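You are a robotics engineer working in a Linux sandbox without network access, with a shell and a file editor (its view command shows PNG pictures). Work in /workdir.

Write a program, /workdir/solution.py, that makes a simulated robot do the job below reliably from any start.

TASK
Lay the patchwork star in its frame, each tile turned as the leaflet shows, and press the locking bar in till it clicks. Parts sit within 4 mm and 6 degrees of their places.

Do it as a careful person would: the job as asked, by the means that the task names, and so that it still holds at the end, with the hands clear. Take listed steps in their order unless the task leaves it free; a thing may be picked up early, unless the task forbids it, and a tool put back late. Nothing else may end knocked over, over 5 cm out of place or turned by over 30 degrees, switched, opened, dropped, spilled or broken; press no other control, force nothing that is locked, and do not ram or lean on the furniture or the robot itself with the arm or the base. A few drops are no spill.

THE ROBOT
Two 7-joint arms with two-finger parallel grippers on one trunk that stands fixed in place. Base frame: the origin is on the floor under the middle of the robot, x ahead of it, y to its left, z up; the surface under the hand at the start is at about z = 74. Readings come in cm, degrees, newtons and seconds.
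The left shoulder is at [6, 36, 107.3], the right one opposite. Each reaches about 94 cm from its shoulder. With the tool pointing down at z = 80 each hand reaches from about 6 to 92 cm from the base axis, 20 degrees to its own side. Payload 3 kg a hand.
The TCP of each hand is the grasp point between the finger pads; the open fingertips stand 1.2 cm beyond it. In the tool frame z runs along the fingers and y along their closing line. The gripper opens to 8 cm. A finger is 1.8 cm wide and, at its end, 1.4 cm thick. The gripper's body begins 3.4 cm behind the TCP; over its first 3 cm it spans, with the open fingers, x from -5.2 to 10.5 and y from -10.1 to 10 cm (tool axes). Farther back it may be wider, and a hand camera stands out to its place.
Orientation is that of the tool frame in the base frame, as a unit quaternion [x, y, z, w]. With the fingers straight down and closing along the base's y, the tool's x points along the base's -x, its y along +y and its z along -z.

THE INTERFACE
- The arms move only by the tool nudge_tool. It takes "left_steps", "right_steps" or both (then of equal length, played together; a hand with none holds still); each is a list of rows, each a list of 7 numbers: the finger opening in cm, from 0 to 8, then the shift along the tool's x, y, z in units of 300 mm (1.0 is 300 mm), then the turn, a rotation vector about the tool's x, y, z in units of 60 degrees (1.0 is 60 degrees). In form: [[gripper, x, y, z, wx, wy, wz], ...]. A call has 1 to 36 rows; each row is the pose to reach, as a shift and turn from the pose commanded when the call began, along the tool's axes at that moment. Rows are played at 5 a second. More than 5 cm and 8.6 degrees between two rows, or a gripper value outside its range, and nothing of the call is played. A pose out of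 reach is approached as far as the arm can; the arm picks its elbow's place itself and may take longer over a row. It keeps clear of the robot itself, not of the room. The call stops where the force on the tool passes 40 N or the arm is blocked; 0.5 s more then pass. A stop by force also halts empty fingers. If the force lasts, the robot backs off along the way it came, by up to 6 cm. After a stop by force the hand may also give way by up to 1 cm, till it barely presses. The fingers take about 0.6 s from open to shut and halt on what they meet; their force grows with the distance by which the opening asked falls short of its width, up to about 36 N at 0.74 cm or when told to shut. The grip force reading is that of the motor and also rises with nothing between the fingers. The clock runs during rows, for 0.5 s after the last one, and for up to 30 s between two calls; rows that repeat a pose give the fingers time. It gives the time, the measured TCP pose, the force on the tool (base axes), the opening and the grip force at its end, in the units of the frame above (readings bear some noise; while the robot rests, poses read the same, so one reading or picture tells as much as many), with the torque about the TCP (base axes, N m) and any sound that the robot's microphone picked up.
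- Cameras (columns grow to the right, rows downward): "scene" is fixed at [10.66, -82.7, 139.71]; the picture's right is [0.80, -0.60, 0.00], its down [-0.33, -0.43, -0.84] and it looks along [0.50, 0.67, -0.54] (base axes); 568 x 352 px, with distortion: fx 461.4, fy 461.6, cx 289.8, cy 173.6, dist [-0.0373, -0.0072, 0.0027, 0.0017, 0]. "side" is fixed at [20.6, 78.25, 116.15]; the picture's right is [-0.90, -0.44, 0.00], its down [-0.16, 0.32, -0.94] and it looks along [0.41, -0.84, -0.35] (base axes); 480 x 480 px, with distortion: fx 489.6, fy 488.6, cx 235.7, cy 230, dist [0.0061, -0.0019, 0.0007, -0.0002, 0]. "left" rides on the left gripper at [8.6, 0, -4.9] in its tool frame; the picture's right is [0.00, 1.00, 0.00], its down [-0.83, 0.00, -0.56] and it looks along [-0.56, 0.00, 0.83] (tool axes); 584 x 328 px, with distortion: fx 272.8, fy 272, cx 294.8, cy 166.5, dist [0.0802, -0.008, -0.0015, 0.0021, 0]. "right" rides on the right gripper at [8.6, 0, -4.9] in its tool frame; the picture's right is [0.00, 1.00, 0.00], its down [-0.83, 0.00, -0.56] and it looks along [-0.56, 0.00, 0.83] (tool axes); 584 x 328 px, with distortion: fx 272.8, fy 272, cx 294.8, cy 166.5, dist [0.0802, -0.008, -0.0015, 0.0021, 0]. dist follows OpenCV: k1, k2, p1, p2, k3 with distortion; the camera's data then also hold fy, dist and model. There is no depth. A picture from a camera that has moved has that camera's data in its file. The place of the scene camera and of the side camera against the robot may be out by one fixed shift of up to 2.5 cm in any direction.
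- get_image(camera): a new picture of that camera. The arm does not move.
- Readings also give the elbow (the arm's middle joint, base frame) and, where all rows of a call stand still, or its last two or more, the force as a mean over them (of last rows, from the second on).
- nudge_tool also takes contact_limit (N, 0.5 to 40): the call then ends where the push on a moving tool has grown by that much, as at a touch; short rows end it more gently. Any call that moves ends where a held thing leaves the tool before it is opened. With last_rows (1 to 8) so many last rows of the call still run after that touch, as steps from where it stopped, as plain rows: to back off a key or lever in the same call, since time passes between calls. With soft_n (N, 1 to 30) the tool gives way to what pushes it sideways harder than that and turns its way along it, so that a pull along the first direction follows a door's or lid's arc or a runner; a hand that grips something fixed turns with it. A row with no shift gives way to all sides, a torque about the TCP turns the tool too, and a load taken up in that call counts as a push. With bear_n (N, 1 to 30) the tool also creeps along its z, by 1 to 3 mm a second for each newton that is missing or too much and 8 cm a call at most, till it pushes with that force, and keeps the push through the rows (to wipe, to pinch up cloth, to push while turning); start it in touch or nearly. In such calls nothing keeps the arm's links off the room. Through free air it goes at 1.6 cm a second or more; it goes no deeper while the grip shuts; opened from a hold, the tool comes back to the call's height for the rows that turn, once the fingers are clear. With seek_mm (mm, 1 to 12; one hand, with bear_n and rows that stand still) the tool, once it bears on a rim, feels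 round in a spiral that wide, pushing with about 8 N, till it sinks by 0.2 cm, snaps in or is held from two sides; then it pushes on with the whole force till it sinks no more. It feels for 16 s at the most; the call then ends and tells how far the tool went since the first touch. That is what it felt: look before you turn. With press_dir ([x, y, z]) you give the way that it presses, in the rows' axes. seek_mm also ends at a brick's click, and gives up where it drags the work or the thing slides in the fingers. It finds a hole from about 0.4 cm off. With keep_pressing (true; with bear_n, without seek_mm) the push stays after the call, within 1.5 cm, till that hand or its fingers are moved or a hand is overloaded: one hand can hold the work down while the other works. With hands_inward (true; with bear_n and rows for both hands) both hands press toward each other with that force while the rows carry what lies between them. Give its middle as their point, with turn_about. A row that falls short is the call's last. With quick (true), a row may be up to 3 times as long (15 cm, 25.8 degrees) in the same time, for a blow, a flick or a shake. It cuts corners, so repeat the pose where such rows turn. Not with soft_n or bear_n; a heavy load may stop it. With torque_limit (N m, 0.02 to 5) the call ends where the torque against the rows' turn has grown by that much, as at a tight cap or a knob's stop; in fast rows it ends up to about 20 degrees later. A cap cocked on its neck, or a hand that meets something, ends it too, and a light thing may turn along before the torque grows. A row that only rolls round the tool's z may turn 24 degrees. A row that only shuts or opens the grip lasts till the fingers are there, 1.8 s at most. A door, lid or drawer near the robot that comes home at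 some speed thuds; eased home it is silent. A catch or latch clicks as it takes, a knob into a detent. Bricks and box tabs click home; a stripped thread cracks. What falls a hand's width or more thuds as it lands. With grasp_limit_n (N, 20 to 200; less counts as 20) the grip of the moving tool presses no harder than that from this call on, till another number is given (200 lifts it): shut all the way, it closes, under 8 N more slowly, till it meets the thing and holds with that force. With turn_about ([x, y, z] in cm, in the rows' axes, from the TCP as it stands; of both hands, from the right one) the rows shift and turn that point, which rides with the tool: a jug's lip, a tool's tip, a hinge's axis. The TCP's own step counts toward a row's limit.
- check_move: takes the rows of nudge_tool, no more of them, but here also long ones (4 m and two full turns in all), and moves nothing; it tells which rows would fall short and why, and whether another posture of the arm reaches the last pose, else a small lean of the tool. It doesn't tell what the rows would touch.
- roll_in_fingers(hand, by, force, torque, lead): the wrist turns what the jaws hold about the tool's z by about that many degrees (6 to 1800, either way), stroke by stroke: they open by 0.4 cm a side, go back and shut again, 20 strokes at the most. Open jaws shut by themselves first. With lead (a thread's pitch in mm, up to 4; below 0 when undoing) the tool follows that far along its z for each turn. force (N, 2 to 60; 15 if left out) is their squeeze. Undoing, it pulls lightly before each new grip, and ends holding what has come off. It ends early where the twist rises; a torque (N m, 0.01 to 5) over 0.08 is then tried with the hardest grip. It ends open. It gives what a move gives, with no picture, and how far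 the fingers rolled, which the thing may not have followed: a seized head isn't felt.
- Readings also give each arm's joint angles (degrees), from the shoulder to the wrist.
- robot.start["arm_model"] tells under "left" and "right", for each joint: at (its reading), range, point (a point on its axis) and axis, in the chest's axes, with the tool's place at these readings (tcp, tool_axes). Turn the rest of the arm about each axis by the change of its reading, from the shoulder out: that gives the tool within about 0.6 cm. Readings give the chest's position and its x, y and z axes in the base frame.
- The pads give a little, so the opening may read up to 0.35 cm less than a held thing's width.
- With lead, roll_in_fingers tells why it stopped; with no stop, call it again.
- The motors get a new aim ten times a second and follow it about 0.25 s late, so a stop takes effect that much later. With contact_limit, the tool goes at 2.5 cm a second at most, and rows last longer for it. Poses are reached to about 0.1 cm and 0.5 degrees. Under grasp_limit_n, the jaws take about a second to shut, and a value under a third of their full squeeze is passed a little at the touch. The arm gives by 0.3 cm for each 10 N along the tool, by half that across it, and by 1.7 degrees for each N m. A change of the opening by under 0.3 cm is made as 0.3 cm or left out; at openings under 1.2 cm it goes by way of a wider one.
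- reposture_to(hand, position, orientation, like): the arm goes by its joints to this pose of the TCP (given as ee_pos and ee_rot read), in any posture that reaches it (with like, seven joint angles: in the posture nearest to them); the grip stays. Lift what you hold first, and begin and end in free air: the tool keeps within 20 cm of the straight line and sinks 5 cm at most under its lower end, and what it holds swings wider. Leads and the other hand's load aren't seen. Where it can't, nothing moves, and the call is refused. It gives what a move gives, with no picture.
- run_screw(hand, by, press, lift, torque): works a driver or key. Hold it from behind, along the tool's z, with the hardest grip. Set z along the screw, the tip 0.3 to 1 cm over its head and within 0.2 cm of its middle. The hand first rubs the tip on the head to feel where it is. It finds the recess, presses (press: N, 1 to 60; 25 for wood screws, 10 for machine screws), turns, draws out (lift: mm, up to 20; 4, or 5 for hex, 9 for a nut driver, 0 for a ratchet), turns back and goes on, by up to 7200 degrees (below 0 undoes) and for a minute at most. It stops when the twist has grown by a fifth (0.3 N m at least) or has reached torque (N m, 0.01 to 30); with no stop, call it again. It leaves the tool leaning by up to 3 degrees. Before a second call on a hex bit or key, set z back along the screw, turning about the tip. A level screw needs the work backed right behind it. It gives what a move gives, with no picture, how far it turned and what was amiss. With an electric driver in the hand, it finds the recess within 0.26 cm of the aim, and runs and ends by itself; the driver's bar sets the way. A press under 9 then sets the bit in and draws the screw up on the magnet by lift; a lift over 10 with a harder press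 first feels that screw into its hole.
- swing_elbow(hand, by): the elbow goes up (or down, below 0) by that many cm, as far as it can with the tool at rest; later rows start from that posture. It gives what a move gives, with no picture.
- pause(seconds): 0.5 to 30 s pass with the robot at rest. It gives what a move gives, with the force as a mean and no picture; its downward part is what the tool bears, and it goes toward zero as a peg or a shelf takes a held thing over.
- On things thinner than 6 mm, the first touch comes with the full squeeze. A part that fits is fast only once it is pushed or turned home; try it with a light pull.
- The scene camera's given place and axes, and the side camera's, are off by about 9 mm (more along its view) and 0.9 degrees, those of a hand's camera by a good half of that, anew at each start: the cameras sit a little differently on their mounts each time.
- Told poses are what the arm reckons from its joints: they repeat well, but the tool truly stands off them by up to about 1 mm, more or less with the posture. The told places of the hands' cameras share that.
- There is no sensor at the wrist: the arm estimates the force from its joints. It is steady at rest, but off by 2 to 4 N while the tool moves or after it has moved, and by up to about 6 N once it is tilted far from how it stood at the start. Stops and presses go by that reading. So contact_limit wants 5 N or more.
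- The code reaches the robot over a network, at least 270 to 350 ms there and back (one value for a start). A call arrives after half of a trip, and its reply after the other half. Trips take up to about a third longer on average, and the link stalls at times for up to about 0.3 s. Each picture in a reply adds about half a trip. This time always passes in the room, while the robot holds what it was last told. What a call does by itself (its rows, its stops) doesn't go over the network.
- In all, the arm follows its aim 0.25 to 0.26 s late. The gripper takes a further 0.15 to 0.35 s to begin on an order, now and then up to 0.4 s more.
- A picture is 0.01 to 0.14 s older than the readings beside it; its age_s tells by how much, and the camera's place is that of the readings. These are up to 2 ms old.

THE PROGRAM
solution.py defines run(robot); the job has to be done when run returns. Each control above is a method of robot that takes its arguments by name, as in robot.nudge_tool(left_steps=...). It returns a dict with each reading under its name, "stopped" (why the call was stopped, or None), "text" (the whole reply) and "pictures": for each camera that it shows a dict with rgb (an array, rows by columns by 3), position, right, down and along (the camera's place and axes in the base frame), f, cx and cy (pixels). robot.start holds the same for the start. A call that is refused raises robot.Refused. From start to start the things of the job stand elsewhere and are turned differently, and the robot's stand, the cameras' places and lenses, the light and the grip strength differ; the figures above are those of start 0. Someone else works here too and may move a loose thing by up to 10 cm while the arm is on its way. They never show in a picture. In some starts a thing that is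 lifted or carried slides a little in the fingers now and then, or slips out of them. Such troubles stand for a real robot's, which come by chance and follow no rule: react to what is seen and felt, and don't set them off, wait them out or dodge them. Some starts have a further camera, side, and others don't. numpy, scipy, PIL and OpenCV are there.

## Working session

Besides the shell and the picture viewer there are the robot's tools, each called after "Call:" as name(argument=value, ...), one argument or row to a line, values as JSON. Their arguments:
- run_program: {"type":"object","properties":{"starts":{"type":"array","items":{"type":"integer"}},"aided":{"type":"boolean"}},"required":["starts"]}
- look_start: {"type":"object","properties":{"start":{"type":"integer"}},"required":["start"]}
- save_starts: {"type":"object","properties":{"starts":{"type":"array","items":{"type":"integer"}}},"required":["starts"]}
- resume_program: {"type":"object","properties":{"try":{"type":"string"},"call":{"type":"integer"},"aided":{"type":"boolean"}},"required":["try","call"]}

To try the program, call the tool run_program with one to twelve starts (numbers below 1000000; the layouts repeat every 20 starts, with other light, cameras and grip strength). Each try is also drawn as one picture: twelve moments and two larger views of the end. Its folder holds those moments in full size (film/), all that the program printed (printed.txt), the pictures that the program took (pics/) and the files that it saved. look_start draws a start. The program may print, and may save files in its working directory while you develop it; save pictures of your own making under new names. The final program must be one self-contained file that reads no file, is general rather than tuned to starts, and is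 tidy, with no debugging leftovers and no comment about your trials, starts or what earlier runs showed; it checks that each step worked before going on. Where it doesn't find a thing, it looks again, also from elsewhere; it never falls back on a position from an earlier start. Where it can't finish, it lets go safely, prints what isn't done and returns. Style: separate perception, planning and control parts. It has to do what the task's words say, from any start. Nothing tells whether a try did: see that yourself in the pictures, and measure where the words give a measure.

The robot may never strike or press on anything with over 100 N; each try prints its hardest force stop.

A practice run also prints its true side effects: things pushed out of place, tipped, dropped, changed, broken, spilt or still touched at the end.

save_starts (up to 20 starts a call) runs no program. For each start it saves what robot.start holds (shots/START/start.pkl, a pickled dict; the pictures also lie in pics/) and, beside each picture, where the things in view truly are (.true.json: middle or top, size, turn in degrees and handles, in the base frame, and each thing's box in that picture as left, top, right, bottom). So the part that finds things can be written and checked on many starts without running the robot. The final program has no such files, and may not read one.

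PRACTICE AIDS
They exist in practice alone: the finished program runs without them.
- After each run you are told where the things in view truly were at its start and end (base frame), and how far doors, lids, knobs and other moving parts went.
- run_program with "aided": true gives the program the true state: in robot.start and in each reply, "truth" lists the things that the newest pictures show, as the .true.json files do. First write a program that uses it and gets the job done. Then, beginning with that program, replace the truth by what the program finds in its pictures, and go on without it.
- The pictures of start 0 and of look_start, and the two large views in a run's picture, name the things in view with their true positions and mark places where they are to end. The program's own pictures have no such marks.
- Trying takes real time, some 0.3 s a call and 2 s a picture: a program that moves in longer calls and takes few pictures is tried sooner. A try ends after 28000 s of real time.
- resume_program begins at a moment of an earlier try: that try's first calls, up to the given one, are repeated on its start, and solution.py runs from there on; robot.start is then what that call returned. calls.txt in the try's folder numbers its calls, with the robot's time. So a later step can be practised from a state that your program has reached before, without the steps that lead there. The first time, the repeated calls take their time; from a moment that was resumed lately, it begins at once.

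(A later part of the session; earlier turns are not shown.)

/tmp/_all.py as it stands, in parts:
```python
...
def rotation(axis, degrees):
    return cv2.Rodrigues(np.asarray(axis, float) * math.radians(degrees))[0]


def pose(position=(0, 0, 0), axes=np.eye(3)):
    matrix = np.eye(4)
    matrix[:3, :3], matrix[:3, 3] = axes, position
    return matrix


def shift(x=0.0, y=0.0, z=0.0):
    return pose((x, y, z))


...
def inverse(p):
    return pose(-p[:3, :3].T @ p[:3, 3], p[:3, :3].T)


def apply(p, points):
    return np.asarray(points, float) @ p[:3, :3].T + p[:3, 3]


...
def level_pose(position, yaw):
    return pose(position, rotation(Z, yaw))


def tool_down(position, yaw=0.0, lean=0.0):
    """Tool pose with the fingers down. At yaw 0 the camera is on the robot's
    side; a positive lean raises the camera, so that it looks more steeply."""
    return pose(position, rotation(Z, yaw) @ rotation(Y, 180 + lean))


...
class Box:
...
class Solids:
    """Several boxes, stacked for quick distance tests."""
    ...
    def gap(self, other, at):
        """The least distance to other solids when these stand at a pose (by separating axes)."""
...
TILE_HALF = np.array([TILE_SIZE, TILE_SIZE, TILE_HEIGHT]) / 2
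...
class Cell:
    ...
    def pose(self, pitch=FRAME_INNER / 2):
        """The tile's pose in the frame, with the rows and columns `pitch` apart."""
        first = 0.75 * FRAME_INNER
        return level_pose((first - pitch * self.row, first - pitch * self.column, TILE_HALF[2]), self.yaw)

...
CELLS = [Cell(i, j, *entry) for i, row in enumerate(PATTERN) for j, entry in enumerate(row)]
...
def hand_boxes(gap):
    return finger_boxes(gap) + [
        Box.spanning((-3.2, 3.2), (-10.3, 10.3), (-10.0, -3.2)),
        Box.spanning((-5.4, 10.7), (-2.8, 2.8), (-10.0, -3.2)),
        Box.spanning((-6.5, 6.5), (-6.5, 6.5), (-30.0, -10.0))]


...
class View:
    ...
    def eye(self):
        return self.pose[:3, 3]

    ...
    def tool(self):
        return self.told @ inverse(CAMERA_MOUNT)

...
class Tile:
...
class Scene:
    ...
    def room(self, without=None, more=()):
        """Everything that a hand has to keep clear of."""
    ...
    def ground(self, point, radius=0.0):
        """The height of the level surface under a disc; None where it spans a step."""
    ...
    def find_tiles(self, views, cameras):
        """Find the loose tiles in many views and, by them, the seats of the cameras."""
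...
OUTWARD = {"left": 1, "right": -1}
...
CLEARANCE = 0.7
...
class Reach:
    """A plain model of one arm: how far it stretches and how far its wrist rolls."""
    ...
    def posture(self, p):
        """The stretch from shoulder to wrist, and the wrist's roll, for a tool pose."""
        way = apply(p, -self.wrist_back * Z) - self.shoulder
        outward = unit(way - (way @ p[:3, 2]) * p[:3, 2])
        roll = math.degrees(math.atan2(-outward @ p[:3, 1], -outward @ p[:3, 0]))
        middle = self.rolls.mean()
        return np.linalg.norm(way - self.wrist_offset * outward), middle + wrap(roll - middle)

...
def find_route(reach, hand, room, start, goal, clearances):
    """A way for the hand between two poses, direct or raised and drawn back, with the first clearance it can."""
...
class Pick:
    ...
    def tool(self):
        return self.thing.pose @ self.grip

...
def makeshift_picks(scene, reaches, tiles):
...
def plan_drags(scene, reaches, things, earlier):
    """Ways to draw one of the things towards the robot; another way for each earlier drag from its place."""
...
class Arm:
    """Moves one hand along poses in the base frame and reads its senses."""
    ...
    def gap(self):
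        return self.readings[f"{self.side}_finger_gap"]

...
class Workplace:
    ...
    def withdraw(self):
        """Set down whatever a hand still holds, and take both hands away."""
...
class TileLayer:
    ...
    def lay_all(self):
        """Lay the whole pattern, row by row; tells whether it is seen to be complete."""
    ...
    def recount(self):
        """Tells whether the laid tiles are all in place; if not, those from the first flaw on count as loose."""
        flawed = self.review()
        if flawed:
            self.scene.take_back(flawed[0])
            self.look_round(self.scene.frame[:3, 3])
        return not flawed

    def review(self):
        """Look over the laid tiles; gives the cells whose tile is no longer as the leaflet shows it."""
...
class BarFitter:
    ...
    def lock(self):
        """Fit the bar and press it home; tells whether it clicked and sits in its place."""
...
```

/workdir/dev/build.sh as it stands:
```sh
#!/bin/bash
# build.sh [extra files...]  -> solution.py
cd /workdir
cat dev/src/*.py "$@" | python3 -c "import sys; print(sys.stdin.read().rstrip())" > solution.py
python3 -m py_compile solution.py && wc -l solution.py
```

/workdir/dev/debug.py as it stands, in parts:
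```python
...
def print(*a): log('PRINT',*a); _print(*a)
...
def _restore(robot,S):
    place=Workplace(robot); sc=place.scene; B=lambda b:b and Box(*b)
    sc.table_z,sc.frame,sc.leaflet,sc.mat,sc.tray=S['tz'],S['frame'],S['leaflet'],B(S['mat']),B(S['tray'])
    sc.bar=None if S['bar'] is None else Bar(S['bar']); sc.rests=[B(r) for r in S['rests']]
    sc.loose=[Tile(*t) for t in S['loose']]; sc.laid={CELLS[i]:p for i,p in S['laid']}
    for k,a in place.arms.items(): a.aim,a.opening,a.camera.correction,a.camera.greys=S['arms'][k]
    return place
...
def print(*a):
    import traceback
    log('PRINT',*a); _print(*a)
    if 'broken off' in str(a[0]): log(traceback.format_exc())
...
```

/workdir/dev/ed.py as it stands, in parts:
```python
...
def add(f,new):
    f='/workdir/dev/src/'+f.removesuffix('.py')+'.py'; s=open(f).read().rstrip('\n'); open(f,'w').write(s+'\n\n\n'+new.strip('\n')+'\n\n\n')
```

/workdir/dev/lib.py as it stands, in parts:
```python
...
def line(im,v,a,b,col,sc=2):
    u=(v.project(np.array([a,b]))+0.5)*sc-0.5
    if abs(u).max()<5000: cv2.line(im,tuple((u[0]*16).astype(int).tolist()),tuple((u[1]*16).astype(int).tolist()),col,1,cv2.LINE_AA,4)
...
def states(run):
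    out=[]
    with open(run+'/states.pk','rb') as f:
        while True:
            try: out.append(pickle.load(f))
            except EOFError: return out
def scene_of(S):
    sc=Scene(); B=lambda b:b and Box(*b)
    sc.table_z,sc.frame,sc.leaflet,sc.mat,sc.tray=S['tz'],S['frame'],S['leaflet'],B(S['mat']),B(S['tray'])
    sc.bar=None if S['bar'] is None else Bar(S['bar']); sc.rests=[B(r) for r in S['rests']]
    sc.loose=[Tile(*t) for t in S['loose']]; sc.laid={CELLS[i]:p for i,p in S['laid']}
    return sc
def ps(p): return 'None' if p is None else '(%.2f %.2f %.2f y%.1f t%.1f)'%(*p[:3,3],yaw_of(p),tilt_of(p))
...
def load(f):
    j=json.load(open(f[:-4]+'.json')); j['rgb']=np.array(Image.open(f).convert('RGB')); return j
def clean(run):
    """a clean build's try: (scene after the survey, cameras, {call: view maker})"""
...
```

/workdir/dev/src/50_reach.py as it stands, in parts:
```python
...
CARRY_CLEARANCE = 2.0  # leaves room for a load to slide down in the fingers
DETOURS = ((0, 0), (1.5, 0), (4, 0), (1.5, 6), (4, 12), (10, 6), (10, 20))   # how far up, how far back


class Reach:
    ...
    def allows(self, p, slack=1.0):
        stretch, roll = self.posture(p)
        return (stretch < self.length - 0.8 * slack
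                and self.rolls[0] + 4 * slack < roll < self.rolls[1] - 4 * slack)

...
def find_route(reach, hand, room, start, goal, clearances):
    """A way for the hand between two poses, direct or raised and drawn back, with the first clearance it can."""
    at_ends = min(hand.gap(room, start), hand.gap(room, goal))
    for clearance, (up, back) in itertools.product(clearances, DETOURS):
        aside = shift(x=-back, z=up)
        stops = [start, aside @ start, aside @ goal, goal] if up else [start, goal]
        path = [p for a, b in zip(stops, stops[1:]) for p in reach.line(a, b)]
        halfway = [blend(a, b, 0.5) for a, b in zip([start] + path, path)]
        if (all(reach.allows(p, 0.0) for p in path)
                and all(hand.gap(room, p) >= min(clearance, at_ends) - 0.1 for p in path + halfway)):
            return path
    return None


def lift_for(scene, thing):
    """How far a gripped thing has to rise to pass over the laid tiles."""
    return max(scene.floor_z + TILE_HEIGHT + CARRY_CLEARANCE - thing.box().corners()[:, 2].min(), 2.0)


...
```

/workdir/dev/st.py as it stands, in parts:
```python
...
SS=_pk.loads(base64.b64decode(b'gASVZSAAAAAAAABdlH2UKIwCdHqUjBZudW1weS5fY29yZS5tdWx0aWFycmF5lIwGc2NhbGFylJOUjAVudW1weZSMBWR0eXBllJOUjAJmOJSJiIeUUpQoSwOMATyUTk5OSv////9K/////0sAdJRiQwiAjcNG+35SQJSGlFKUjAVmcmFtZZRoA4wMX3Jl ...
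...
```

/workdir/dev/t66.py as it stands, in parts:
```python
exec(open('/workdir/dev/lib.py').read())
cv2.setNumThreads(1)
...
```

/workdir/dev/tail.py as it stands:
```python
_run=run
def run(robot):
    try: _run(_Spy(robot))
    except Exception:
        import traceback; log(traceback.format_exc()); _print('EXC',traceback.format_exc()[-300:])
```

View /workdir/view/sheet.png

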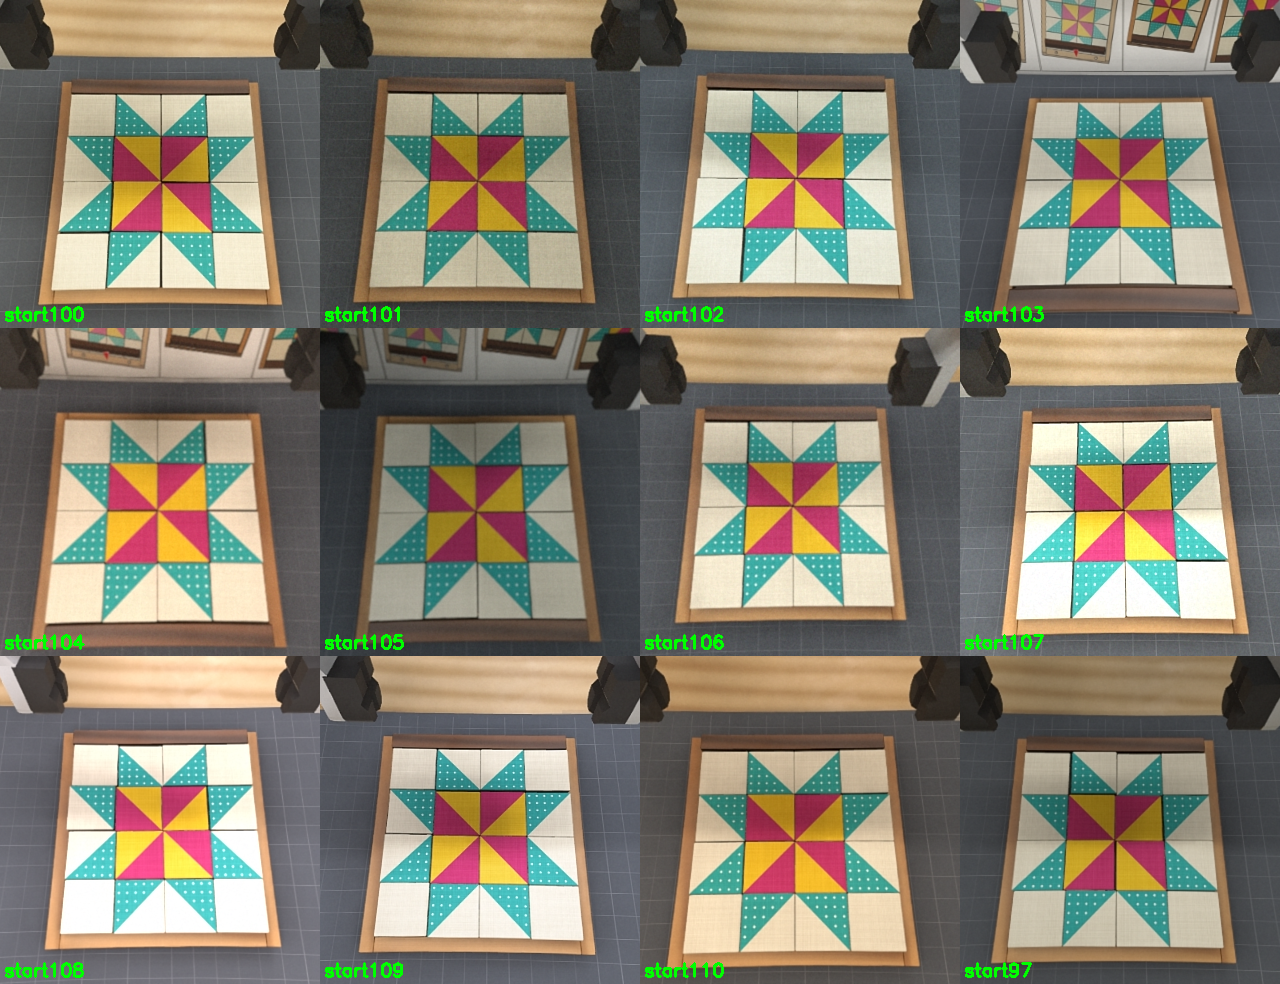

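```bash
cd /workdir; cat dev/mkstate.py; sed -n '500,640p' runs/027_start97/calls.txt | cut -c1-150 | grep -n -v check_move | head -90; ls runs/027_start97
```

```text
import pickle,sys,base64
SS=[]
for a in sys.argv[1:]:
    run,call=a.split(':'); f=open('/workdir/runs/%s/states.pk'%run,'rb'); S=None
    while True:
        try: n,w,s=pickle.load(f)
        except EOFError: break
        if n==int(call): S=s
    SS.append(S)
open('/workdir/dev/st.py','w').write('''import base64
SS=_pk.loads(base64.b64decode(%r))
def _which(robot):
    return int(np.argmin([sum(np.linalg.norm(np.array(robot.start[k+'_ee_pos'])-S['arms'][k][0][:3,3]) for k in OUTWARD) for S in SS]))
'''%base64.b64encode(pickle.dumps(SS)))
1:500 833.3 s get_image
3:502 836.9 s nudge_tool
4:503 837.2 s get_image
6:505 840.2 s nudge_tool
7:506 840.6 s get_image
9:508 843.6 s nudge_tool
10:509 844.0 s get_image
12:511 846.5 s nudge_tool
13:512 846.8 s get_image
15:514 848.9 s nudge_tool
17:516 851.6 s nudge_tool
18:517 851.9 s get_image
20:519 854.9 s nudge_tool
21:520 855.2 s get_image
23:522 858.8 s nudge_tool
24:523 859.1 s get_image
26:525 862.4 s nudge_tool
27:526 862.8 s get_image
29:528 895.4 s nudge_tool
31:530 899.1 s nudge_tool
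32:531 899.5 s get_image
34:533 901.9 s nudge_tool
35:534 902.2 s get_image
37:536 904.7 s nudge_tool
38:537 905.0 s get_image
40:539 907.2 s nudge_tool
41:540 907.5 s get_image
43:542 910.2 s nudge_tool
44:543 910.5 s get_image
46:545 913.4 s nudge_tool
47:546 913.7 s get_image
49:548 917.7 s nudge_tool
50:549 918.0 s get_image
52:551 920.5 s nudge_tool
53:552 920.8 s get_image
55:554 923.5 s nudge_tool
57:556 927.1 s nudge_tool
58:557 927.4 s get_image
60:559 931.2 s nudge_tool
61:560 931.5 s get_image
63:562 934.1 s nudge_tool
64:563 934.4 s get_image
66:565 966.9 s nudge_tool
68:567 970.8 s nudge_tool
69:568 971.1 s get_image
71:570 973.4 s nudge_tool
72:571 973.7 s get_image
74:573 976.2 s nudge_tool
75:574 976.5 s get_image
77:576 978.7 s nudge_tool
78:577 979.0 s get_image
80:579 982.0 s nudge_tool
81:580 982.3 s get_image
83:582 985.5 s nudge_tool
84:583 985.8 s get_image
86:585 988.7 s nudge_tool
87:586 989.0 s get_image
89:588 992.0 s nudge_tool
90:589 992.5 s get_image
92:591 995.0 s nudge_tool
93:592 995.3 s get_image
95:594 997.4 s nudge_tool
97:596 1000.6 s nudge_tool
98:597 1000.9 s get_image
100:599 1004.0 s nudge_tool
101:600 1004.3 s get_image
103:602 1007.4 s nudge_tool
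104:603 1007.6 s get_image
106:605 1010.2 s nudge_tool
107:606 1010.5 s get_image
109:608 1042.6 s nudge_tool
111:610 1046.3 s nudge_tool
112:611 1046.7 s get_image
114:613 1049.0 s nudge_tool
115:614 1049.3 s get_image
117:616 1051.6 s nudge_tool
118:617 1051.9 s get_image
120:619 1054.0 s nudge_tool
121:620 1054.3 s get_image
123:622 1057.0 s nudge_tool
124:623 1057.3 s get_image
126:625 1060.8 s nudge_tool
127:626 1061.1 s get_image
129:628 1064.0 s nudge_tool
130:629 1064.3 s get_image
132:631 1067.2 s nudge_tool
133:632 1067.5 s get_image
135:634 1070.1 s nudge_tool
136:635 1070.4 s get_image
138:637 1072.3 s nudge_tool
calls.txt
film
film.png
pics
printed.txt
solution.py
```

```bash
cd /workdir; cat > dev/t67.py <<'EOF'
exec(open('/workdir/dev/lib.py').read())
import base64
sc,cams,V=clean('027_start97')
for c in CELLS[:10]: sc.laid[c]=c.pose(4.43)
calls=sorted(V); vs=[V[c]() for c in calls if 500<=c<=526]
sc.find_tiles(vs,[])
print(ps(sc.frame),ps(sc.leaflet),[t.kind[:3]+ps(t.pose) for t in sc.loose])
def _b(b): return None if b is None else (b.pose,b.half)
S=dict(tz=sc.table_z,frame=sc.frame,leaflet=sc.leaflet,mat=_b(sc.mat),tray=_b(sc.tray),bar=sc.bar and sc.bar.pose,rests=[_b(r) for r in sc.rests],
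        loose=[(t.kind,t.pose) for t in sc.loose],laid=[(CELLS.index(c),p) for c,p in sc.laid.items()],
        cams={k:(c.correction,c.greys) for k,c in cams.items()})
open('/workdir/dev/st.py','w').write('import base64\nSS=[_pk.loads(base64.b64decode(%r))]\n'%base64.b64encode(pickle.dumps(S)))
EOF
python3 dev/t67.py
cat > dev/x14.py <<'EOF'
def run(robot):
    S=SS[0]
    S['arms']={k:(Arm(robot,k).measured,8.0,*S['cams'][k]) for k in OUTWARD}
    place=_restore(robot,S); sc=place.scene
    layer=TileLayer(place)
    layer.recount()
    print(layer.lay_all()); print(BarFitter(place).lock()); print(layer.review()); place.withdraw()
EOF
dev/build.sh dev/debug.py dev/st.py dev/x14.py dev/tail.py
```

```text
(62.35 -4.10 75.75 y0.1 t0.0) (78.38 -4.00 73.94 y0.4 t0.0) ['pla(51.24 -39.27 75.85 y60.3 t0.0)', 'sta(72.17 -22.30 75.84 y-26.3 t0.0)', 'pla(70.87 -39.51 75.85 y8.9 t0.0)', 'sta(78.47 -39.51 75.55 y89.9 t20.0)', 'sta(79.80 32.32 75.44 y158.9 t15.0)', 'pin(88.19 21.42 74.84 y-139.7 t0.0)']
2805 solution.py
```

Call:
resume_program(
  try="027_start97",
  call=526,
)

```text
start 97: the program ran to its end; ended at 2313 s after 800 calls; force stops 0; side effects: none; picture: runs/029_start97/film.png
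truly, at the start (base frame, cm): plain tile middle [47.0, 10.4, 75.8], turned 159.0 degrees; star point tile middle [79.9, 32.3, 75.4], turned 159.0 degrees; star point tile middle [78.4, -39.3, 75.6], turned 90.0 degrees; plain tile middle [51.8, 18.4, 75.9], turned 23.0 degrees; star point tile middle [60.8, 35.7, 75.9], turned -123.0 degrees; pinwheel tile middle [52.3, -31.0, 75.9], turned 59.0 degrees; pinwheel tile middle [78.5, 22.8, 75.6], turned -142.0 degrees; star point tile middle [72.1, -22.1, 75.9], turned -26.0 degrees; star point tile middle [63.5, 13.2, 75.9], turned -7.0 degrees; pinwheel tile middle [60.1, 20.7, 75.9], turned -96.0 degrees; pinwheel tile middle [62.1, -37.0, 75.9], turned -176.0 degrees; star point tile middle [62.9, -18.8, 75.9], turned 57.0 degrees; plain tile middle [70.8, -39.3, 75.9], turned -171.0 degrees; star point tile middle [72.0, 37.6, 75.9], turned -108.0 degrees; star point tile middle [62.4, -28.9, 75.9], turned 3.0 degrees; plain tile middle [51.2, -39.1, 75.9], turned 60.0 degrees
truly, at the end (base frame, cm): plain tile middle [69.0, -10.4, 76.7], turned -90.0 degrees; star point tile middle [79.9, 32.3, 75.4], turned 159.0 degrees; star point tile middle [78.4, -39.3, 75.6], turned 90.0 degrees; plain tile middle [68.9, 2.8, 76.7], turned -90.0 degrees; star point tile middle [64.4, 2.8, 76.7], turned -90.0 degrees; pinwheel tile middle [64.6, -6.2, 76.7], turned 0.0 degrees; pinwheel tile middle [88.2, 21.4, 74.9], turned -140.0 degrees; star point tile middle [72.1, -22.1, 75.9], turned -26.0 degrees; star point tile middle [69.0, -6.0, 76.7], turned -180.0 degrees; pinwheel tile middle [64.6, -1.6, 76.7], turned 90.0 degrees; pinwheel tile middle [60.2, -1.8, 76.7], turned -180.0 degrees; star point tile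 middle [69.0, -1.6, 76.7], turned 90.0 degrees; plain tile middle [70.8, -39.3, 75.9], turned -171.0 degrees; star point tile middle [60.0, 2.8, 76.7], turned -180.0 degrees; star point tile middle [64.6, -10.6, 76.7], turned 0.0 degrees; plain tile middle [51.2, -39.1, 75.9], turned 60.0 degrees
the pinwheel tile of row 3, place 3: no way was found to get hold of it
the pinwheel tile of row 3, place 3: no way was found to get hold of it
the pinwheel tile of row 3, place 3: no way was found to get hold of it
the pinwheel tile of row 3, place 3: no way was found to get hold of it
the pinwheel tile of row 3, place 3: no way was found to get hold of it
the pinwheel tile of row 3, place 3: no way was found to get hold of it
the pinwheel tile of row 3, place 3: no way was found to get hold of it
the pinwheel tile of row 3, place 3: no way was found to get hold of it
the pinwheel tile of row 3, place 3: no way was found to get hold of it
the pinwheel tile of row 3, place 3: no way was found to get hold of it
the pinwheel tile of row 3, place 3: no way was found to get hold of it
the pinwheel tile of row 3, place 3: no way was found to get hold of it
the pinwheel tile of row 3, place 3: no way was found to get hold of it
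the pinwheel tile of row 3, place 3: no way was found to get hold of it
the pinwheel tile of row 3, place 3: no way was found to get hold of it
False
the locking bar: the hands didn't meet
True
[]
```

```bash
cd /workdir; head -60 runs/029_start97/log.txt | cut -c1-420; cat dev/t65.py
```

```text
  #2 865s l (45.00 45.00 103.95 y0 t0) e [-0.08 -0.09 -0.12] 0.2 F [-0.7  0.5  0.1] gap 8.02/8.0 q7 -19/-13  
  #4 869s r (64.23 -4.11 94.82 y-0 t20) e [-0.26  0.15  0.09] 0.4 F [ 1.6  0.  -0.8] gap 7.94/8.0 q7 30/-28  
  #5 pic 0 right
track_frame -> True (62.40 -4.10 75.75 y0.1 t0.0)
  #7 872s r (71.35 -1.80 86.26 y-0 t12) e [0.08 0.06 0.06] 0.4 F [ 0.  -0.3 -0.5] gap 7.94/8.0 q7 30/-26  
  #8 pic 1 right
track_frame -> True (62.38 -4.10 75.75 y0.1 t0.0)
measure_laid -> off [-0.11  0.14] 0.1
  #10 875s r (71.34 -6.24 86.26 y-0 t12) e [ 0.04 -0.02  0.01] 0.4 F [1.6 1.2 1. ] gap 7.94/8.0 q7 27/-23  
  #11 pic 2 right
track_frame -> True (62.42 -4.07 75.75 y0.1 t0.0)
measure_laid -> off [-0.07  0.12] -0.1
review -> []
work_at STATE #11
bring_tile ======== the pinwheel tile of row 3, place 3
drag 
  #13 880s r (45.00 -45.00 103.95 y-0 t0) e [ 0.2  -0.06 -0.18] 0.3 F [ 1.9 -0.3  0.3] gap 7.94/8.0 q7 -15/13  
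PRINT the pinwheel tile of row 3, place 3: no way was found to get hold of it
  #15 885s r (62.51 -6.21 86.26 y-0 t12) e [-0.16  0.1   0.16] 0.3 F [ 1.4  1.1 -1.6] gap 7.94/8.0 q7 31/-26  
  #16 pic 3 right
track_frame -> True (62.42 -4.09 75.75 y0.1 t0.0)
measure_laid -> None
  #18 888s r (46.00 -12.00 103.95 y0 t15) e [ 0.03 -0.2   0.02] 0.5 F [ 0.5  0.3 -0.9] gap 7.94/8.0 q7 23/-31  
  #19 pic 4 right
  #21 892s r (70.00 -16.00 103.95 y0 t15) e [ 0.03 -0.07 -0.17] 0.5 F [ 1.5  0.8 -0.4] gap 7.94/8.0 q7 21/-18  
  #22 pic 5 right
  #24 895s r (70.00 -42.00 103.95 y0 t15) e [ 0.    0.   -0.03] 0.3 F [ 1.6 -0.3  0. ] gap 7.94/8.0 q7 -2/6  
  #25 pic 6 right
  #27 898s r (52.00 -40.00 103.95 y0 t15) e [ 0.   -0.01  0.05] 0.4 F [ 1.4 -0.9  1.1] gap 7.94/8.0 q7 -5/5  
  #28 pic 7 right
  #30 900s r (45.00 -45.00 103.95 y-0 t0) e [-0.05 -0.07  0.05] 0.3 F [ 1.4 -0.6 -0.5] gap 7.94/8.0 q7 -16/13  
  #32 903s l (46.00 12.00 103.95 y0 t15) e [-0.03 -0.04  0.04] 0.1 F [0.  0.6 1.7] gap 8.02/8.0 q7 22/31  
  #33 pic 8 left
  #35 907s l (70.00 16.00 103.95 y0 t15) e [ 0.02 -0.01 -0.01] 0.1 F [-2.2 -0.6  0.1] gap 8.02/8.0 q7 25/18  
  #36 pic 9 left
  #38 910s l (70.00 42.00 103.95 y0 t15) e [-0.04  0.01  0.07] 0.1 F [-2.3 -0.3  1.8] gap 8.02/8.0 q7 3/-5  
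  #39 pic 10 left
  #41 913s l (52.00 40.00 103.95 y0 t15) e [-0.05 -0.01  0.08] 0.1 F [-1.7 -0.6  1.8] gap 8.02/8.0 q7 -6/-5  
  #42 pic 11 left
find_bar -> True [ 75.98 -29.58  75.75] z-axis [-0.07 -1.    0.  ] x-axis [ 1.   -0.07  0.  ]
search -> tz 73.95 frame (62.38 -4.03 75.75 y0.2 t0.0) leaflet (78.38 -4.00 73.94 y0.4 t0.0) bar (75.98 -29.58 75.75 y-4.0 t90.0)
pla(51.24 -39.31 75.85 y60.3 t0.0) pla(70.84 -39.55 75.85 y9.1 t0.0) sta(72.16 -22.30 75.84 y-26.1 t0.0) sta(78.41 -39.55 75.60 y90.3 t20.8) sta(79.87 32.33 75.41 y159.1 t14.4) pin(88.20 21.42 74.84 y-139.5 t0.0)
  #44 942s l (45.00 45.00 103.95 y0 t0) e [-0.06  0.    0.03] 0.3 F [-0.8  1.2  0.9] gap 8.02/8.0 q7 -22/-13  
  #46 945s r (61.88 -4.03 93.94 y-0 t12) e [-0.1  -0.02 -0.04] 0.3 F [ 1.4 -1.   1.5] gap 7.94/8.0 q7 34/-29  
  #47 pic 12 right
update_tiles -> 
  #49 948s r (64.25 -4.03 94.82 y-0 t20) e [-0.04 -0.   -0.02] 0.3 F [2.  2.  0.5] gap 7.94/8.0 q7 32/-28  
  #50 pic 13 right
track_frame -> True (62.43 -4.12 75.75 y0.1 t0.0)
  #52 951s r (71.38 -1.83 86.26 y-0 t12) e [-0.05  0.02  0.01] 0.3 F [1.4 0.8 0.5] gap 7.94/8.0 q7 32/-26  
  #53 pic 14 right
track_frame -> True (62.41 -4.12 75.75 y0.0 t0.0)
measure_laid -> off [-0.11  0.14] 0.2
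  #55 953s r (71.37 -6.25 86.26 y-0 t12) e [-0.04  0.01  0.06] 0.2 F [1.9 0.4 0.6] gap 7.94/8.0 q7 30/-23  
  #56 pic 15 right
track_frame -> True (62.38 -4.10 75.75 y0.1 t0.0)
measure_laid -> off [-0.07  0.13] 0.2
review -> []
work_at STATE #56
bring_tile ======== the pinwheel tile of row 3, place 3
exec(open('/workdir/dev/lib.py').read())
cv2.setNumThreads(1)
rng=np.random.default_rng(1); bad=[]; n=0; nd=0
seen=set()
for run in sorted(glob.glob('/workdir/runs/02[34]_*')):
    s=int(run.split('start')[1])%20
    if s in seen: continue
    seen.add(s)
    start=pickle.load(open('/workdir/shots/%d/start.pkl'%s,'rb')); R={k:Reach(start,k) for k in OUTWARD}
    sc=scene_of(states(run)[0][2]); tiles=list(sc.loose); far=[t for t in tiles if t.pose[0,3]>sc.frame[0,3]+6]
    for k in range(int(sys.argv[1])):
        t=far[rng.integers(len(far))]; a=rng.uniform(-90,90); p=t.pose[:3,3]+rng.uniform(5,10)*rotation(Z,a)@X
        g=sc.ground(p,2.6)
        if g is None: continue
        sc.loose=[]; tile=Tile('star',level_pose((*p[:2],g+0.9),rng.uniform(0,360)))
        if Solids([Box(shift(z=0.3)@tile.pose,TILE_HALF-(0,0,0.1))]).gap(sc.room(),np.eye(4))<0: continue
        sc.loose=[tile]; n+=1; earlier=[]; p0=tile.pose
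        for step in range(6):
            if makeshift_picks(sc,R,[tile]): break
            d=next(plan_drags(sc,R,[tile],earlier),None)
            if d is None: step=9; break
            nd+=1; earlier.append(tile.pose); room=sc.room(without=tile)
            for i in range(10):
                q=shift(*(d.way/10))@tile.pose
                if Solids([Box(shift(z=0.3)@q,TILE_HALF-(0.6,0.6,0.1))]).gap(room,np.eye(4))<0: break
                tile.pose=q
        if step>=3: print(s,'drags',len(earlier),'FAIL' if step>=5 else 'ok',p0[:2,3],'in leaflet',apply(inverse(sc.leaflet),p0[:3,3])[:2],'end',apply(inverse(sc.leaflet),tile.pose[:3,3])[:2],flush=True)
print(n,nd,len(seen))
```

```bash
cd /workdir; cat > dev/t68.py <<'EOF'
exec(open('/workdir/dev/lib.py').read())
S=states('/workdir/runs/029_start97')[1][2]; sc=scene_of(S)
start=pickle.load(open('/workdir/shots/17/start.pkl','rb')); R={k:Reach(start,k) for k in OUTWARD}
t=[t for t in sc.loose if t.kind=='pinwheel']
print(ps(t[0].pose),'in leaflet',apply(inverse(sc.leaflet),t[0].pose[:3,3]),'mat',ps(sc.mat.pose),sc.mat.half, 'tray', sc.tray and ps(sc.tray.pose))
for d in itertools.islice(plan_drags(sc,R,t,[]),8):
    goal=shift(z=2.5)@d.tool; r=R[d.side]; a=tool_down((45,45,103.95))
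    hand=Solids(hand_boxes(8.0))
    print(d.side,d.tool[:3,3],d.tool[:3,2],d.way,'gap8',hand.gap(sc.room(),goal),'gap0',Solids(hand_boxes(0.)).gap(sc.room(),goal),r.posture(goal),r.length)
    p=find_route(r,hand,sc.room(),a,goal,(CLEARANCE,)); p0=find_route(r,Solids(hand_boxes(0.)),sc.room(),a,goal,(CLEARANCE,))
    print('   route',p and len(p),p0 and len(p0))
EOF
python3 dev/t68.py; grep -n "check" runs/029_start97/log.txt | head
```

```text
(88.20 21.42 74.84 y-139.5 t0.0) in leaflet [10.02 25.35  0.9 ] mat (62.50 -4.12 74.45 y90.0 t0.0) [43.   15.12  0.5 ] tray (55.75 -60.00 75.45 y90.0 t0.0)
left [88.13 21.62 77.23] [ 0.24 -0.66 -0.71] [-3.54  3.53  0.  ] gap8 0.7433707117687334 gap0 1.233685098557384 (np.float64(70.0667181378661), np.float64(97.77345794494767)) 71.92898862715245
   route None None
left [88.13 21.62 77.23] [ 0.24 -0.66 -0.71] [-0.01  5.    0.  ] gap8 0.7433707117687334 gap0 1.233685098557384 (np.float64(70.0667181378661), np.float64(97.77345794494767)) 71.92898862715245
   route None None
left [88.05 21.86 77.17] [ 0.28 -0.77 -0.57] [-0.01  5.    0.  ] gap8 0.9699085422683744 gap0 1.6522345080902028 (np.float64(69.78692218222811), np.float64(90.82421575444386)) 71.92898862715245
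   route None None
left [88.05 21.86 77.17] [ 0.28 -0.77 -0.57] [-5.   -0.01  0.  ] gap8 0.9699085422683744 gap0 1.6522345080902028 (np.float64(69.78692218222811), np.float64(90.82421575444386)) 71.92898862715245
   route None None
722:  #701 check right hand would fall short: row 27, 28, 29, 30, 31, 32, 33 (row 27: joint 3, 7 at its end (1 is at the shoulder); short by 0.2 cm and 4.0 degrees; another posture of the arm reaches the last pose)
723:  #702 check left hand would fall short: row 16 (row 16: the arm would meet the other arm; short by 3.5 cm and 6.0 degrees; no clear posture reaches the last pose from here; it does with the tool turned by [-26.0, 0.0, 15.0] degrees about the base axes)
724:  #703 check right hand would fall short: row 14, 15, 16, 17, 18, 19 (row 14: the arm would meet the other arm; short by 1.0 cm and 7.0 degrees; another posture of the arm reaches the last pose)
725:  #704 check left hand would fall short: row 14, 15, 16, 17, 18 (row 14: the arm would meet the other arm; short by 2.7 cm and 4.0 degrees; no clear posture reaches the last pose from here)
726:  #705 check right hand would fall short: row 14, 15, 16, 17, 18, 19, 20, 21, 22 (row 14: the arm would meet the other arm; short by 0.4 cm and 3.0 degrees; another posture of the arm reaches the last pose)
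727:  #706 check left hand would fall short: row 16 (row 16: the arm would meet the other arm; short by 3.6 cm and 6.0 degrees; no clear posture reaches the last pose from here; it does with the tool turned by [-10.0, 11.0, 3.0] degrees about the base axes)
728:  #707 check right hand would fall short: row 13, 14, 15, 16, 17, 18, 19, 20 (row 13: the arm would meet the other arm; short by 0.5 cm and 3.0 degrees; another posture of the arm reaches the last pose)
729:  #708 check left hand would fall short: row 17, 18, 19 (row 17: the arm would meet the other arm; short by 3.8 cm and 2.0 degrees; no clear posture reaches the last pose from here; it does with the tool turned by [-15.0, 0.0, 0.0] degrees about the base axes)
730:  #709 check right hand would fall short: row 27, 28, 29, 30, 31, 32, 33, 34 (row 27: joint 1, 3, 7 at its end (1 is at the shoulder); short by 0.2 cm and 7.0 degrees; another posture of the arm reaches the last pose)
732:  #713 check left hand would fall short: row 1, 2, 3, 4, 5, 6, 7, 8, 9, 10, 11, 12, 13, 14, 15 (row 1: the arm would meet the other arm; short by 0.5 cm and 1.0 degrees; another posture of the arm reaches the last pose)
```

View /workdir/runs/027_start97/film.png

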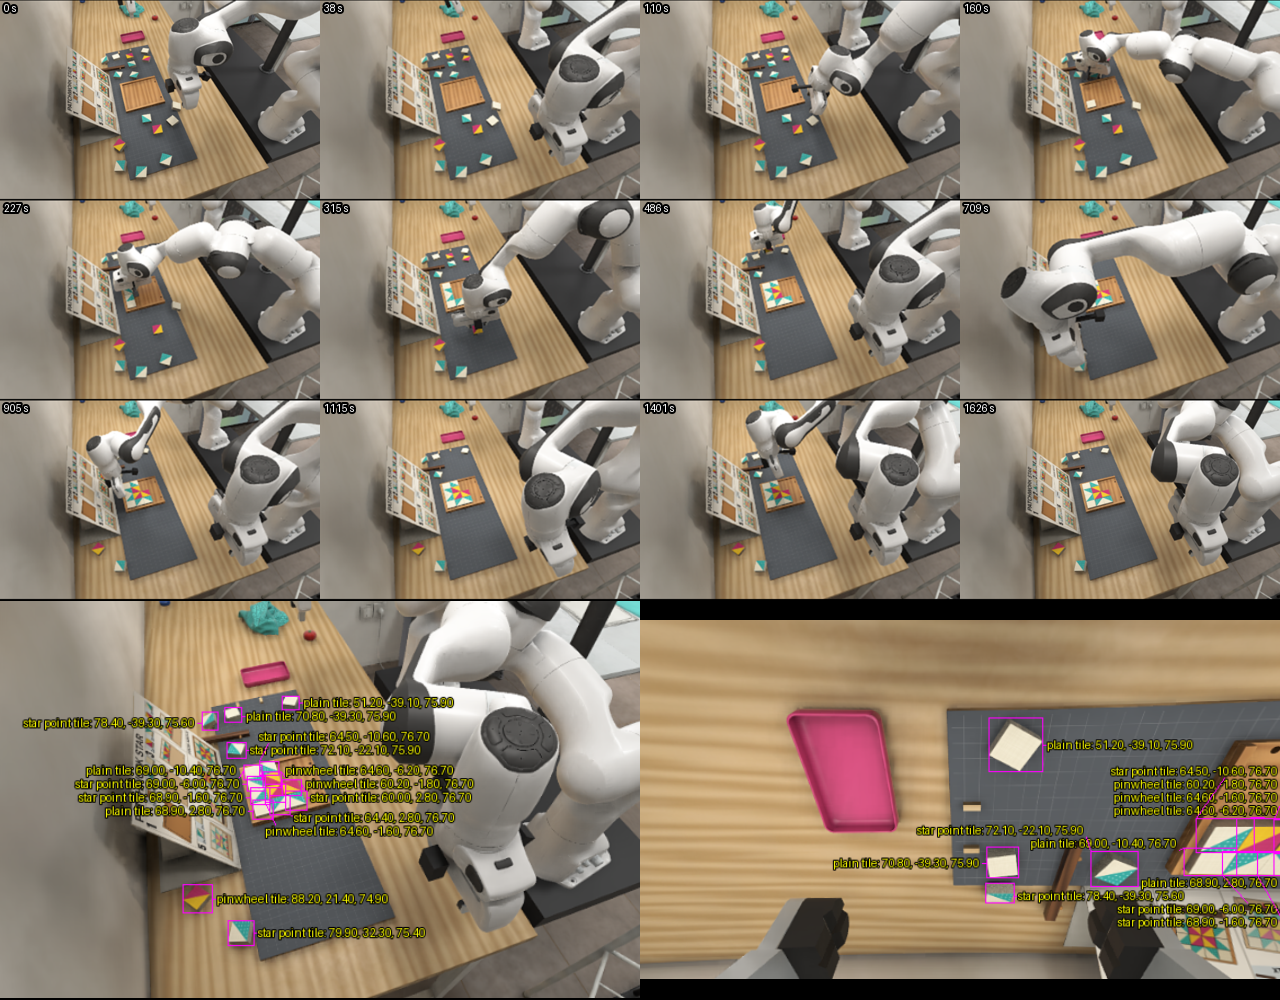

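```bash
cd /workdir; cat > dev/t69.py <<'EOF'
exec(open('/workdir/dev/lib.py').read())
S=states('/workdir/runs/029_start97')[1][2]; sc=scene_of(S)
start=pickle.load(open('/workdir/shots/17/start.pkl','rb')); R={k:Reach(start,k) for k in OUTWARD}
t=[t for t in sc.loose if t.kind=='pinwheel']; room=sc.room()
for d in itertools.islice(plan_drags(sc,R,t,[]),0,8,2):
    goal=shift(z=2.5)@d.tool; r=R[d.side]; a=tool_down((45,45,103.95))
    hand=Solids(hand_boxes(8.0))
    for name,via in [('direct',None)]+[('along%d'%k,goal@shift(z=-k)) for k in (5,10,15)]+[('out%d'%k,shift(y=k,z=2)@goal) for k in (5,10,15)]:
        stops=[a,goal] if via is None else [a,via,goal]
        path=[p for u,v in zip(stops,stops[1:]) for p in r.line(u,v)]
        print(name,'gap %.2f'%min(hand.gap(room,p) for p in path),'stretch %.1f'%max(r.posture(p)[0] for p in path),'roll',np.array([f(r.posture(p)[1] for p in path) for f in (min,max)]),r.rolls)
EOF
python3 dev/t69.py
```

```text
direct gap -1.09 stretch 70.1 roll [-3.72 97.77] [-209.  119.]
along5 gap 0.74 stretch 70.1 roll [-4.   97.77] [-209.  119.]
along10 gap 0.74 stretch 70.1 roll [-4.28 97.77] [-209.  119.]
along15 gap 0.74 stretch 70.1 roll [-4.57 97.77] [-209.  119.]
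out5 gap 0.74 stretch 70.1 roll [-4.13 97.77] [-209.  119.]
out10 gap 0.74 stretch 70.1 roll [-4.54 97.77] [-209.  119.]
out15 gap 0.74 stretch 70.6 roll [-4.96 97.77] [-209.  119.]
direct gap 0.59 stretch 69.8 roll [-4.35 90.82] [-209.  119.]
along5 gap 0.97 stretch 69.8 roll [-4.66 90.82] [-209.  119.]
along10 gap 0.97 stretch 69.8 roll [-4.97 90.82] [-209.  119.]
along15 gap 0.97 stretch 69.8 roll [-5.28 90.82] [-209.  119.]
out5 gap 0.97 stretch 69.8 roll [-4.73 90.82] [-209.  119.]
out10 gap 0.97 stretch 69.9 roll [-5.12 90.82] [-209.  119.]
out15 gap 0.97 stretch 70.7 roll [-5.51 90.82] [-209.  119.]
```

```bash
cd /workdir; cat dev/ed.py; python3 - <<'EOF'
f='/workdir/dev/src/50_reach.py'; s=open(f).read()
s=s.replace('''DETOURS = ((0, 0), (1.5, 0), (4, 0), (1.5, 6), (4, 12), (10, 6), (10, 20))   # how far up, how far back
''','''# How far the hand draws off between two poses: up, towards the robot, and back along its own axis.
DETOURS = ((0, 0, 0), (1.5, 0, 0), (4, 0, 0), (1.5, 6, 0), (4, 12, 0), (10, 6, 0), (10, 20, 0),
           (1.5, 0, 8), (1.5, 0, 16))
''')
s=s.replace('''    for clearance, (up, back) in itertools.product(clearances, DETOURS):
        aside = shift(x=-back, z=up)
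        stops = [start, aside @ start, aside @ goal, goal] if up else [start, goal]
''','''    for clearance, (up, back, out) in itertools.product(clearances, DETOURS):
        drawn_off = [shift(x=-back, z=up) @ p @ shift(z=-out) for p in (start, goal) if up]
        stops = [start, *drawn_off, goal]
''')
open(f,'w').write(s)
EOF
cat > dev/t70.py <<'EOF'
exec(open('/workdir/dev/lib.py').read())
cv2.setNumThreads(1)
rng=np.random.default_rng(int(sys.argv[2])); n=0; nd=0; nf=0
seen=set()
def route(sc,R,side,a,b,gap,load=(),room=None):
    return find_route(R[side],Solids(hand_boxes(gap)+list(load)),room or sc.room(),a,b,(CLEARANCE,)) is not None
for run in sorted(glob.glob('/workdir/runs/02[34]_*')):
    s=int(run.split('start')[1])%20
    if s in seen: continue
    seen.add(s)
    start=pickle.load(open('/workdir/shots/%d/start.pkl'%s,'rb')); R={k:Reach(start,k) for k in OUTWARD}
    park={k:tool_down((45,45*OUTWARD[k],104)) for k in OUTWARD}
    sc=scene_of(states(run)[0][2]); tiles=list(sc.loose); far=[t for t in tiles if t.pose[0,3]>sc.frame[0,3]+6]
    for k in range(int(sys.argv[1])):
        t=far[rng.integers(len(far))]; a=rng.uniform(-90,90); p=t.pose[:3,3]+rng.uniform(5,10)*rotation(Z,a)@X
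        g=sc.ground(p,2.6)
        if g is None: continue
        sc.loose=[]; tile=Tile('star',level_pose((*p[:2],g+0.9),rng.uniform(0,360)))
        if Solids([Box(shift(z=0.3)@tile.pose,TILE_HALF-(0,0,0.1))]).gap(sc.room(),np.eye(4))<0: continue
        sc.loose=[tile]; n+=1; earlier=[]; p0=tile.pose; notes=[]; ok=False
        for step in range(6):
            P=sorted(makeshift_picks(sc,R,[tile]),key=lambda p:p.cost)
            if P:
                good=[p for p in P[:8] if route(sc,R,p.side,park[p.side],p.hover,8.0)]
                if not good: notes.append('no route to %d picks'%len(P)); break
                p=good[0]; lifted=shift(z=lift_for(sc,tile))@p.tool; room=sc.room(without=tile); load=[Box(inverse(p.grip),TILE_HALF)]
                g=Solids(hand_boxes(4.4)+load).gap(room,lifted)
                if g<0 or not R[p.side].allows(lifted,0.0): notes.append('lift gap %.2f reach %s'%(g,R[p.side].allows(lifted,0.0)))
                if not route(sc,R,p.side,lifted,tool_down((60,15*OUTWARD[p.side],82)),4.4,load,room): notes.append('no way back'); break
                ok=True; break
            D=list(itertools.islice(plan_drags(sc,R,[tile],earlier),6))
            d=next((d for d in D if route(sc,R,d.side,park[d.side],shift(z=2.5)@d.tool,8.0)),None)
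            if d is None: notes.append('no drag (%d planned)'%len(D)); break
            nd+=1; earlier.append(tile.pose); room=sc.room(without=tile)
            up=shift(z=3)@shift(*d.way)@d.tool
            g=Solids(hand_boxes(0.)).gap(room,up)
            if g<0: notes.append('rise gap %.2f'%g)
            for i in range(10):
                q=shift(*(d.way/10))@tile.pose
                if Solids([Box(shift(z=0.3)@q,TILE_HALF-(0.6,0.6,0.1))]).gap(room,np.eye(4))<0: break
                tile.pose=q
            if not route(sc,R,d.side,up,park[d.side],8.0): notes.append('no way out')
        nf+=not ok
        if notes or not ok: print(s,'drags',len(earlier),'ok' if ok else 'FAIL',notes,p0[:2,3],'in leaflet',apply(inverse(sc.leaflet),p0[:3,3])[:2],'end',apply(inverse(sc.leaflet),tile.pose[:3,3])[:2],flush=True)
print(n,'cases',nd,'drags',nf,'fail')
EOF
(time python3 dev/t70.py 20 1) > /tmp/a.txt 2>&1 & (time python3 dev/t70.py 20 2) > /tmp/b.txt 2>&1; wait; cat /tmp/a.txt /tmp/b.txt
```

```text
def sub(f,a,b,n=1):
    f='/workdir/dev/src/'+f.removesuffix('.py')+'.py'; s=open(f).read(); assert s.count(a)>=1,(f,a); open(f,'w').write(s.replace(a,b) if n==0 else s.replace(a,b,n))
def cut(f,a,b,new):
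    """replace from marker a up to (not including) marker b (None: the end)"""
    f='/workdir/dev/src/'+f.removesuffix('.py')+'.py'; s=open(f).read(); i=s.index(a); j=len(s) if b is None else s.index(b,i+1); open(f,'w').write(s[:i]+new+s[j:])
def add(f,new):
    f='/workdir/dev/src/'+f.removesuffix('.py')+'.py'; s=open(f).read().rstrip('\n'); open(f,'w').write(s+'\n\n\n'+new.strip('\n')+'\n\n\n')
2 drags 6 FAIL [] [ 94.26 -37.09] in leaflet [  4.7  -33.09] end [  1.12 -34.44]
3 drags 0 ok ['lift gap -0.72 reach True'] [88.67 28.97] in leaflet [ 5.21 27.93] end [ 5.21 27.93]
4 drags 0 FAIL ['no way back'] [ 84.82 -27.36] in leaflet [  6.93 -33.3 ] end [  6.93 -33.3 ]
7 drags 0 FAIL ['no drag (0 planned)'] [97.77 24.57] in leaflet [ 9.6  29.15] end [ 9.6  29.15]
7 drags 6 FAIL [] [93.65 27.06] in leaflet [ 5.55 31.75] end [ 2.06 33.31]
7 drags 0 FAIL ['no drag (0 planned)'] [96.21 21.35] in leaflet [ 7.95 25.97] end [ 7.95 25.97]
8 drags 0 FAIL ['no drag (0 planned)'] [ 85.46 -27.68] in leaflet [  6.42 -24.91] end [  6.42 -24.91]
11 drags 0 FAIL ['no drag (0 planned)'] [92.66 25.73] in leaflet [ 5.13 24.78] end [ 5.13 24.78]
11 drags 0 FAIL ['no drag (0 planned)'] [95.88 38.2 ] in leaflet [ 8.51 37.21] end [ 8.51 37.21]
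14 drags 0 ok ['lift gap -0.21 reach True'] [ 81.55 -32.59] in leaflet [  3.29 -28.72] end [  3.29 -28.72]
178 cases 36 drags 8 fail

real	1m29.838s
user	1m27.471s
sys	0m0.183s
12 drags 0 FAIL ['no drag (0 planned)'] [89.59 16.98] in leaflet [ 5.21 25.35] end [ 5.21 25.35]
1 drags 0 FAIL ['no drag (0 planned)'] [84.1  21.89] in leaflet [ 5.22 24.74] end [ 5.22 24.74]
1 drags 0 FAIL ['no drag (0 planned)'] [86.62 21.57] in leaflet [ 7.73 24.4 ] end [ 7.73 24.4 ]
7 drags 0 FAIL ['no drag (0 planned)'] [ 96.31 -35.16] in leaflet [  6.49 -30.53] end [  6.49 -30.53]
7 drags 0 FAIL ['no drag (0 planned)'] [95.15 28.74] in leaflet [ 7.1  33.39] end [ 7.1  33.39]
7 drags 0 FAIL ['no drag (0 planned)'] [ 94.96 -35.8 ] in leaflet [  5.12 -31.13] end [  5.12 -31.13]
9 drags 0 FAIL ['no drag (0 planned)'] [90.03 15.6 ] in leaflet [ 6.73 24.64] end [ 6.73 24.64]
11 drags 0 FAIL ['no drag (0 planned)'] [94.78 31.52] in leaflet [ 7.32 30.54] end [ 7.32 30.54]
11 drags 0 FAIL ['no drag (0 planned)'] [ 91.6  -24.23] in leaflet [  3.46 -25.16] end [  3.46 -25.16]
11 drags 6 FAIL [] [94.47 30.05] in leaflet [ 7.   29.08] end [ 7.07 39.08]
11 drags 6 FAIL [] [94.66 41.22] in leaflet [ 7.32 40.25] end [ 3.72 31.74]
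18 drags 0 FAIL ['no drag (0 planned)'] [85.96 31.68] in leaflet [ 6.93 25.41] end [ 6.93 25.41]
166 cases 38 drags 12 fail

real	1m30.692s
user	1m28.752s
sys	0m0.158s
```

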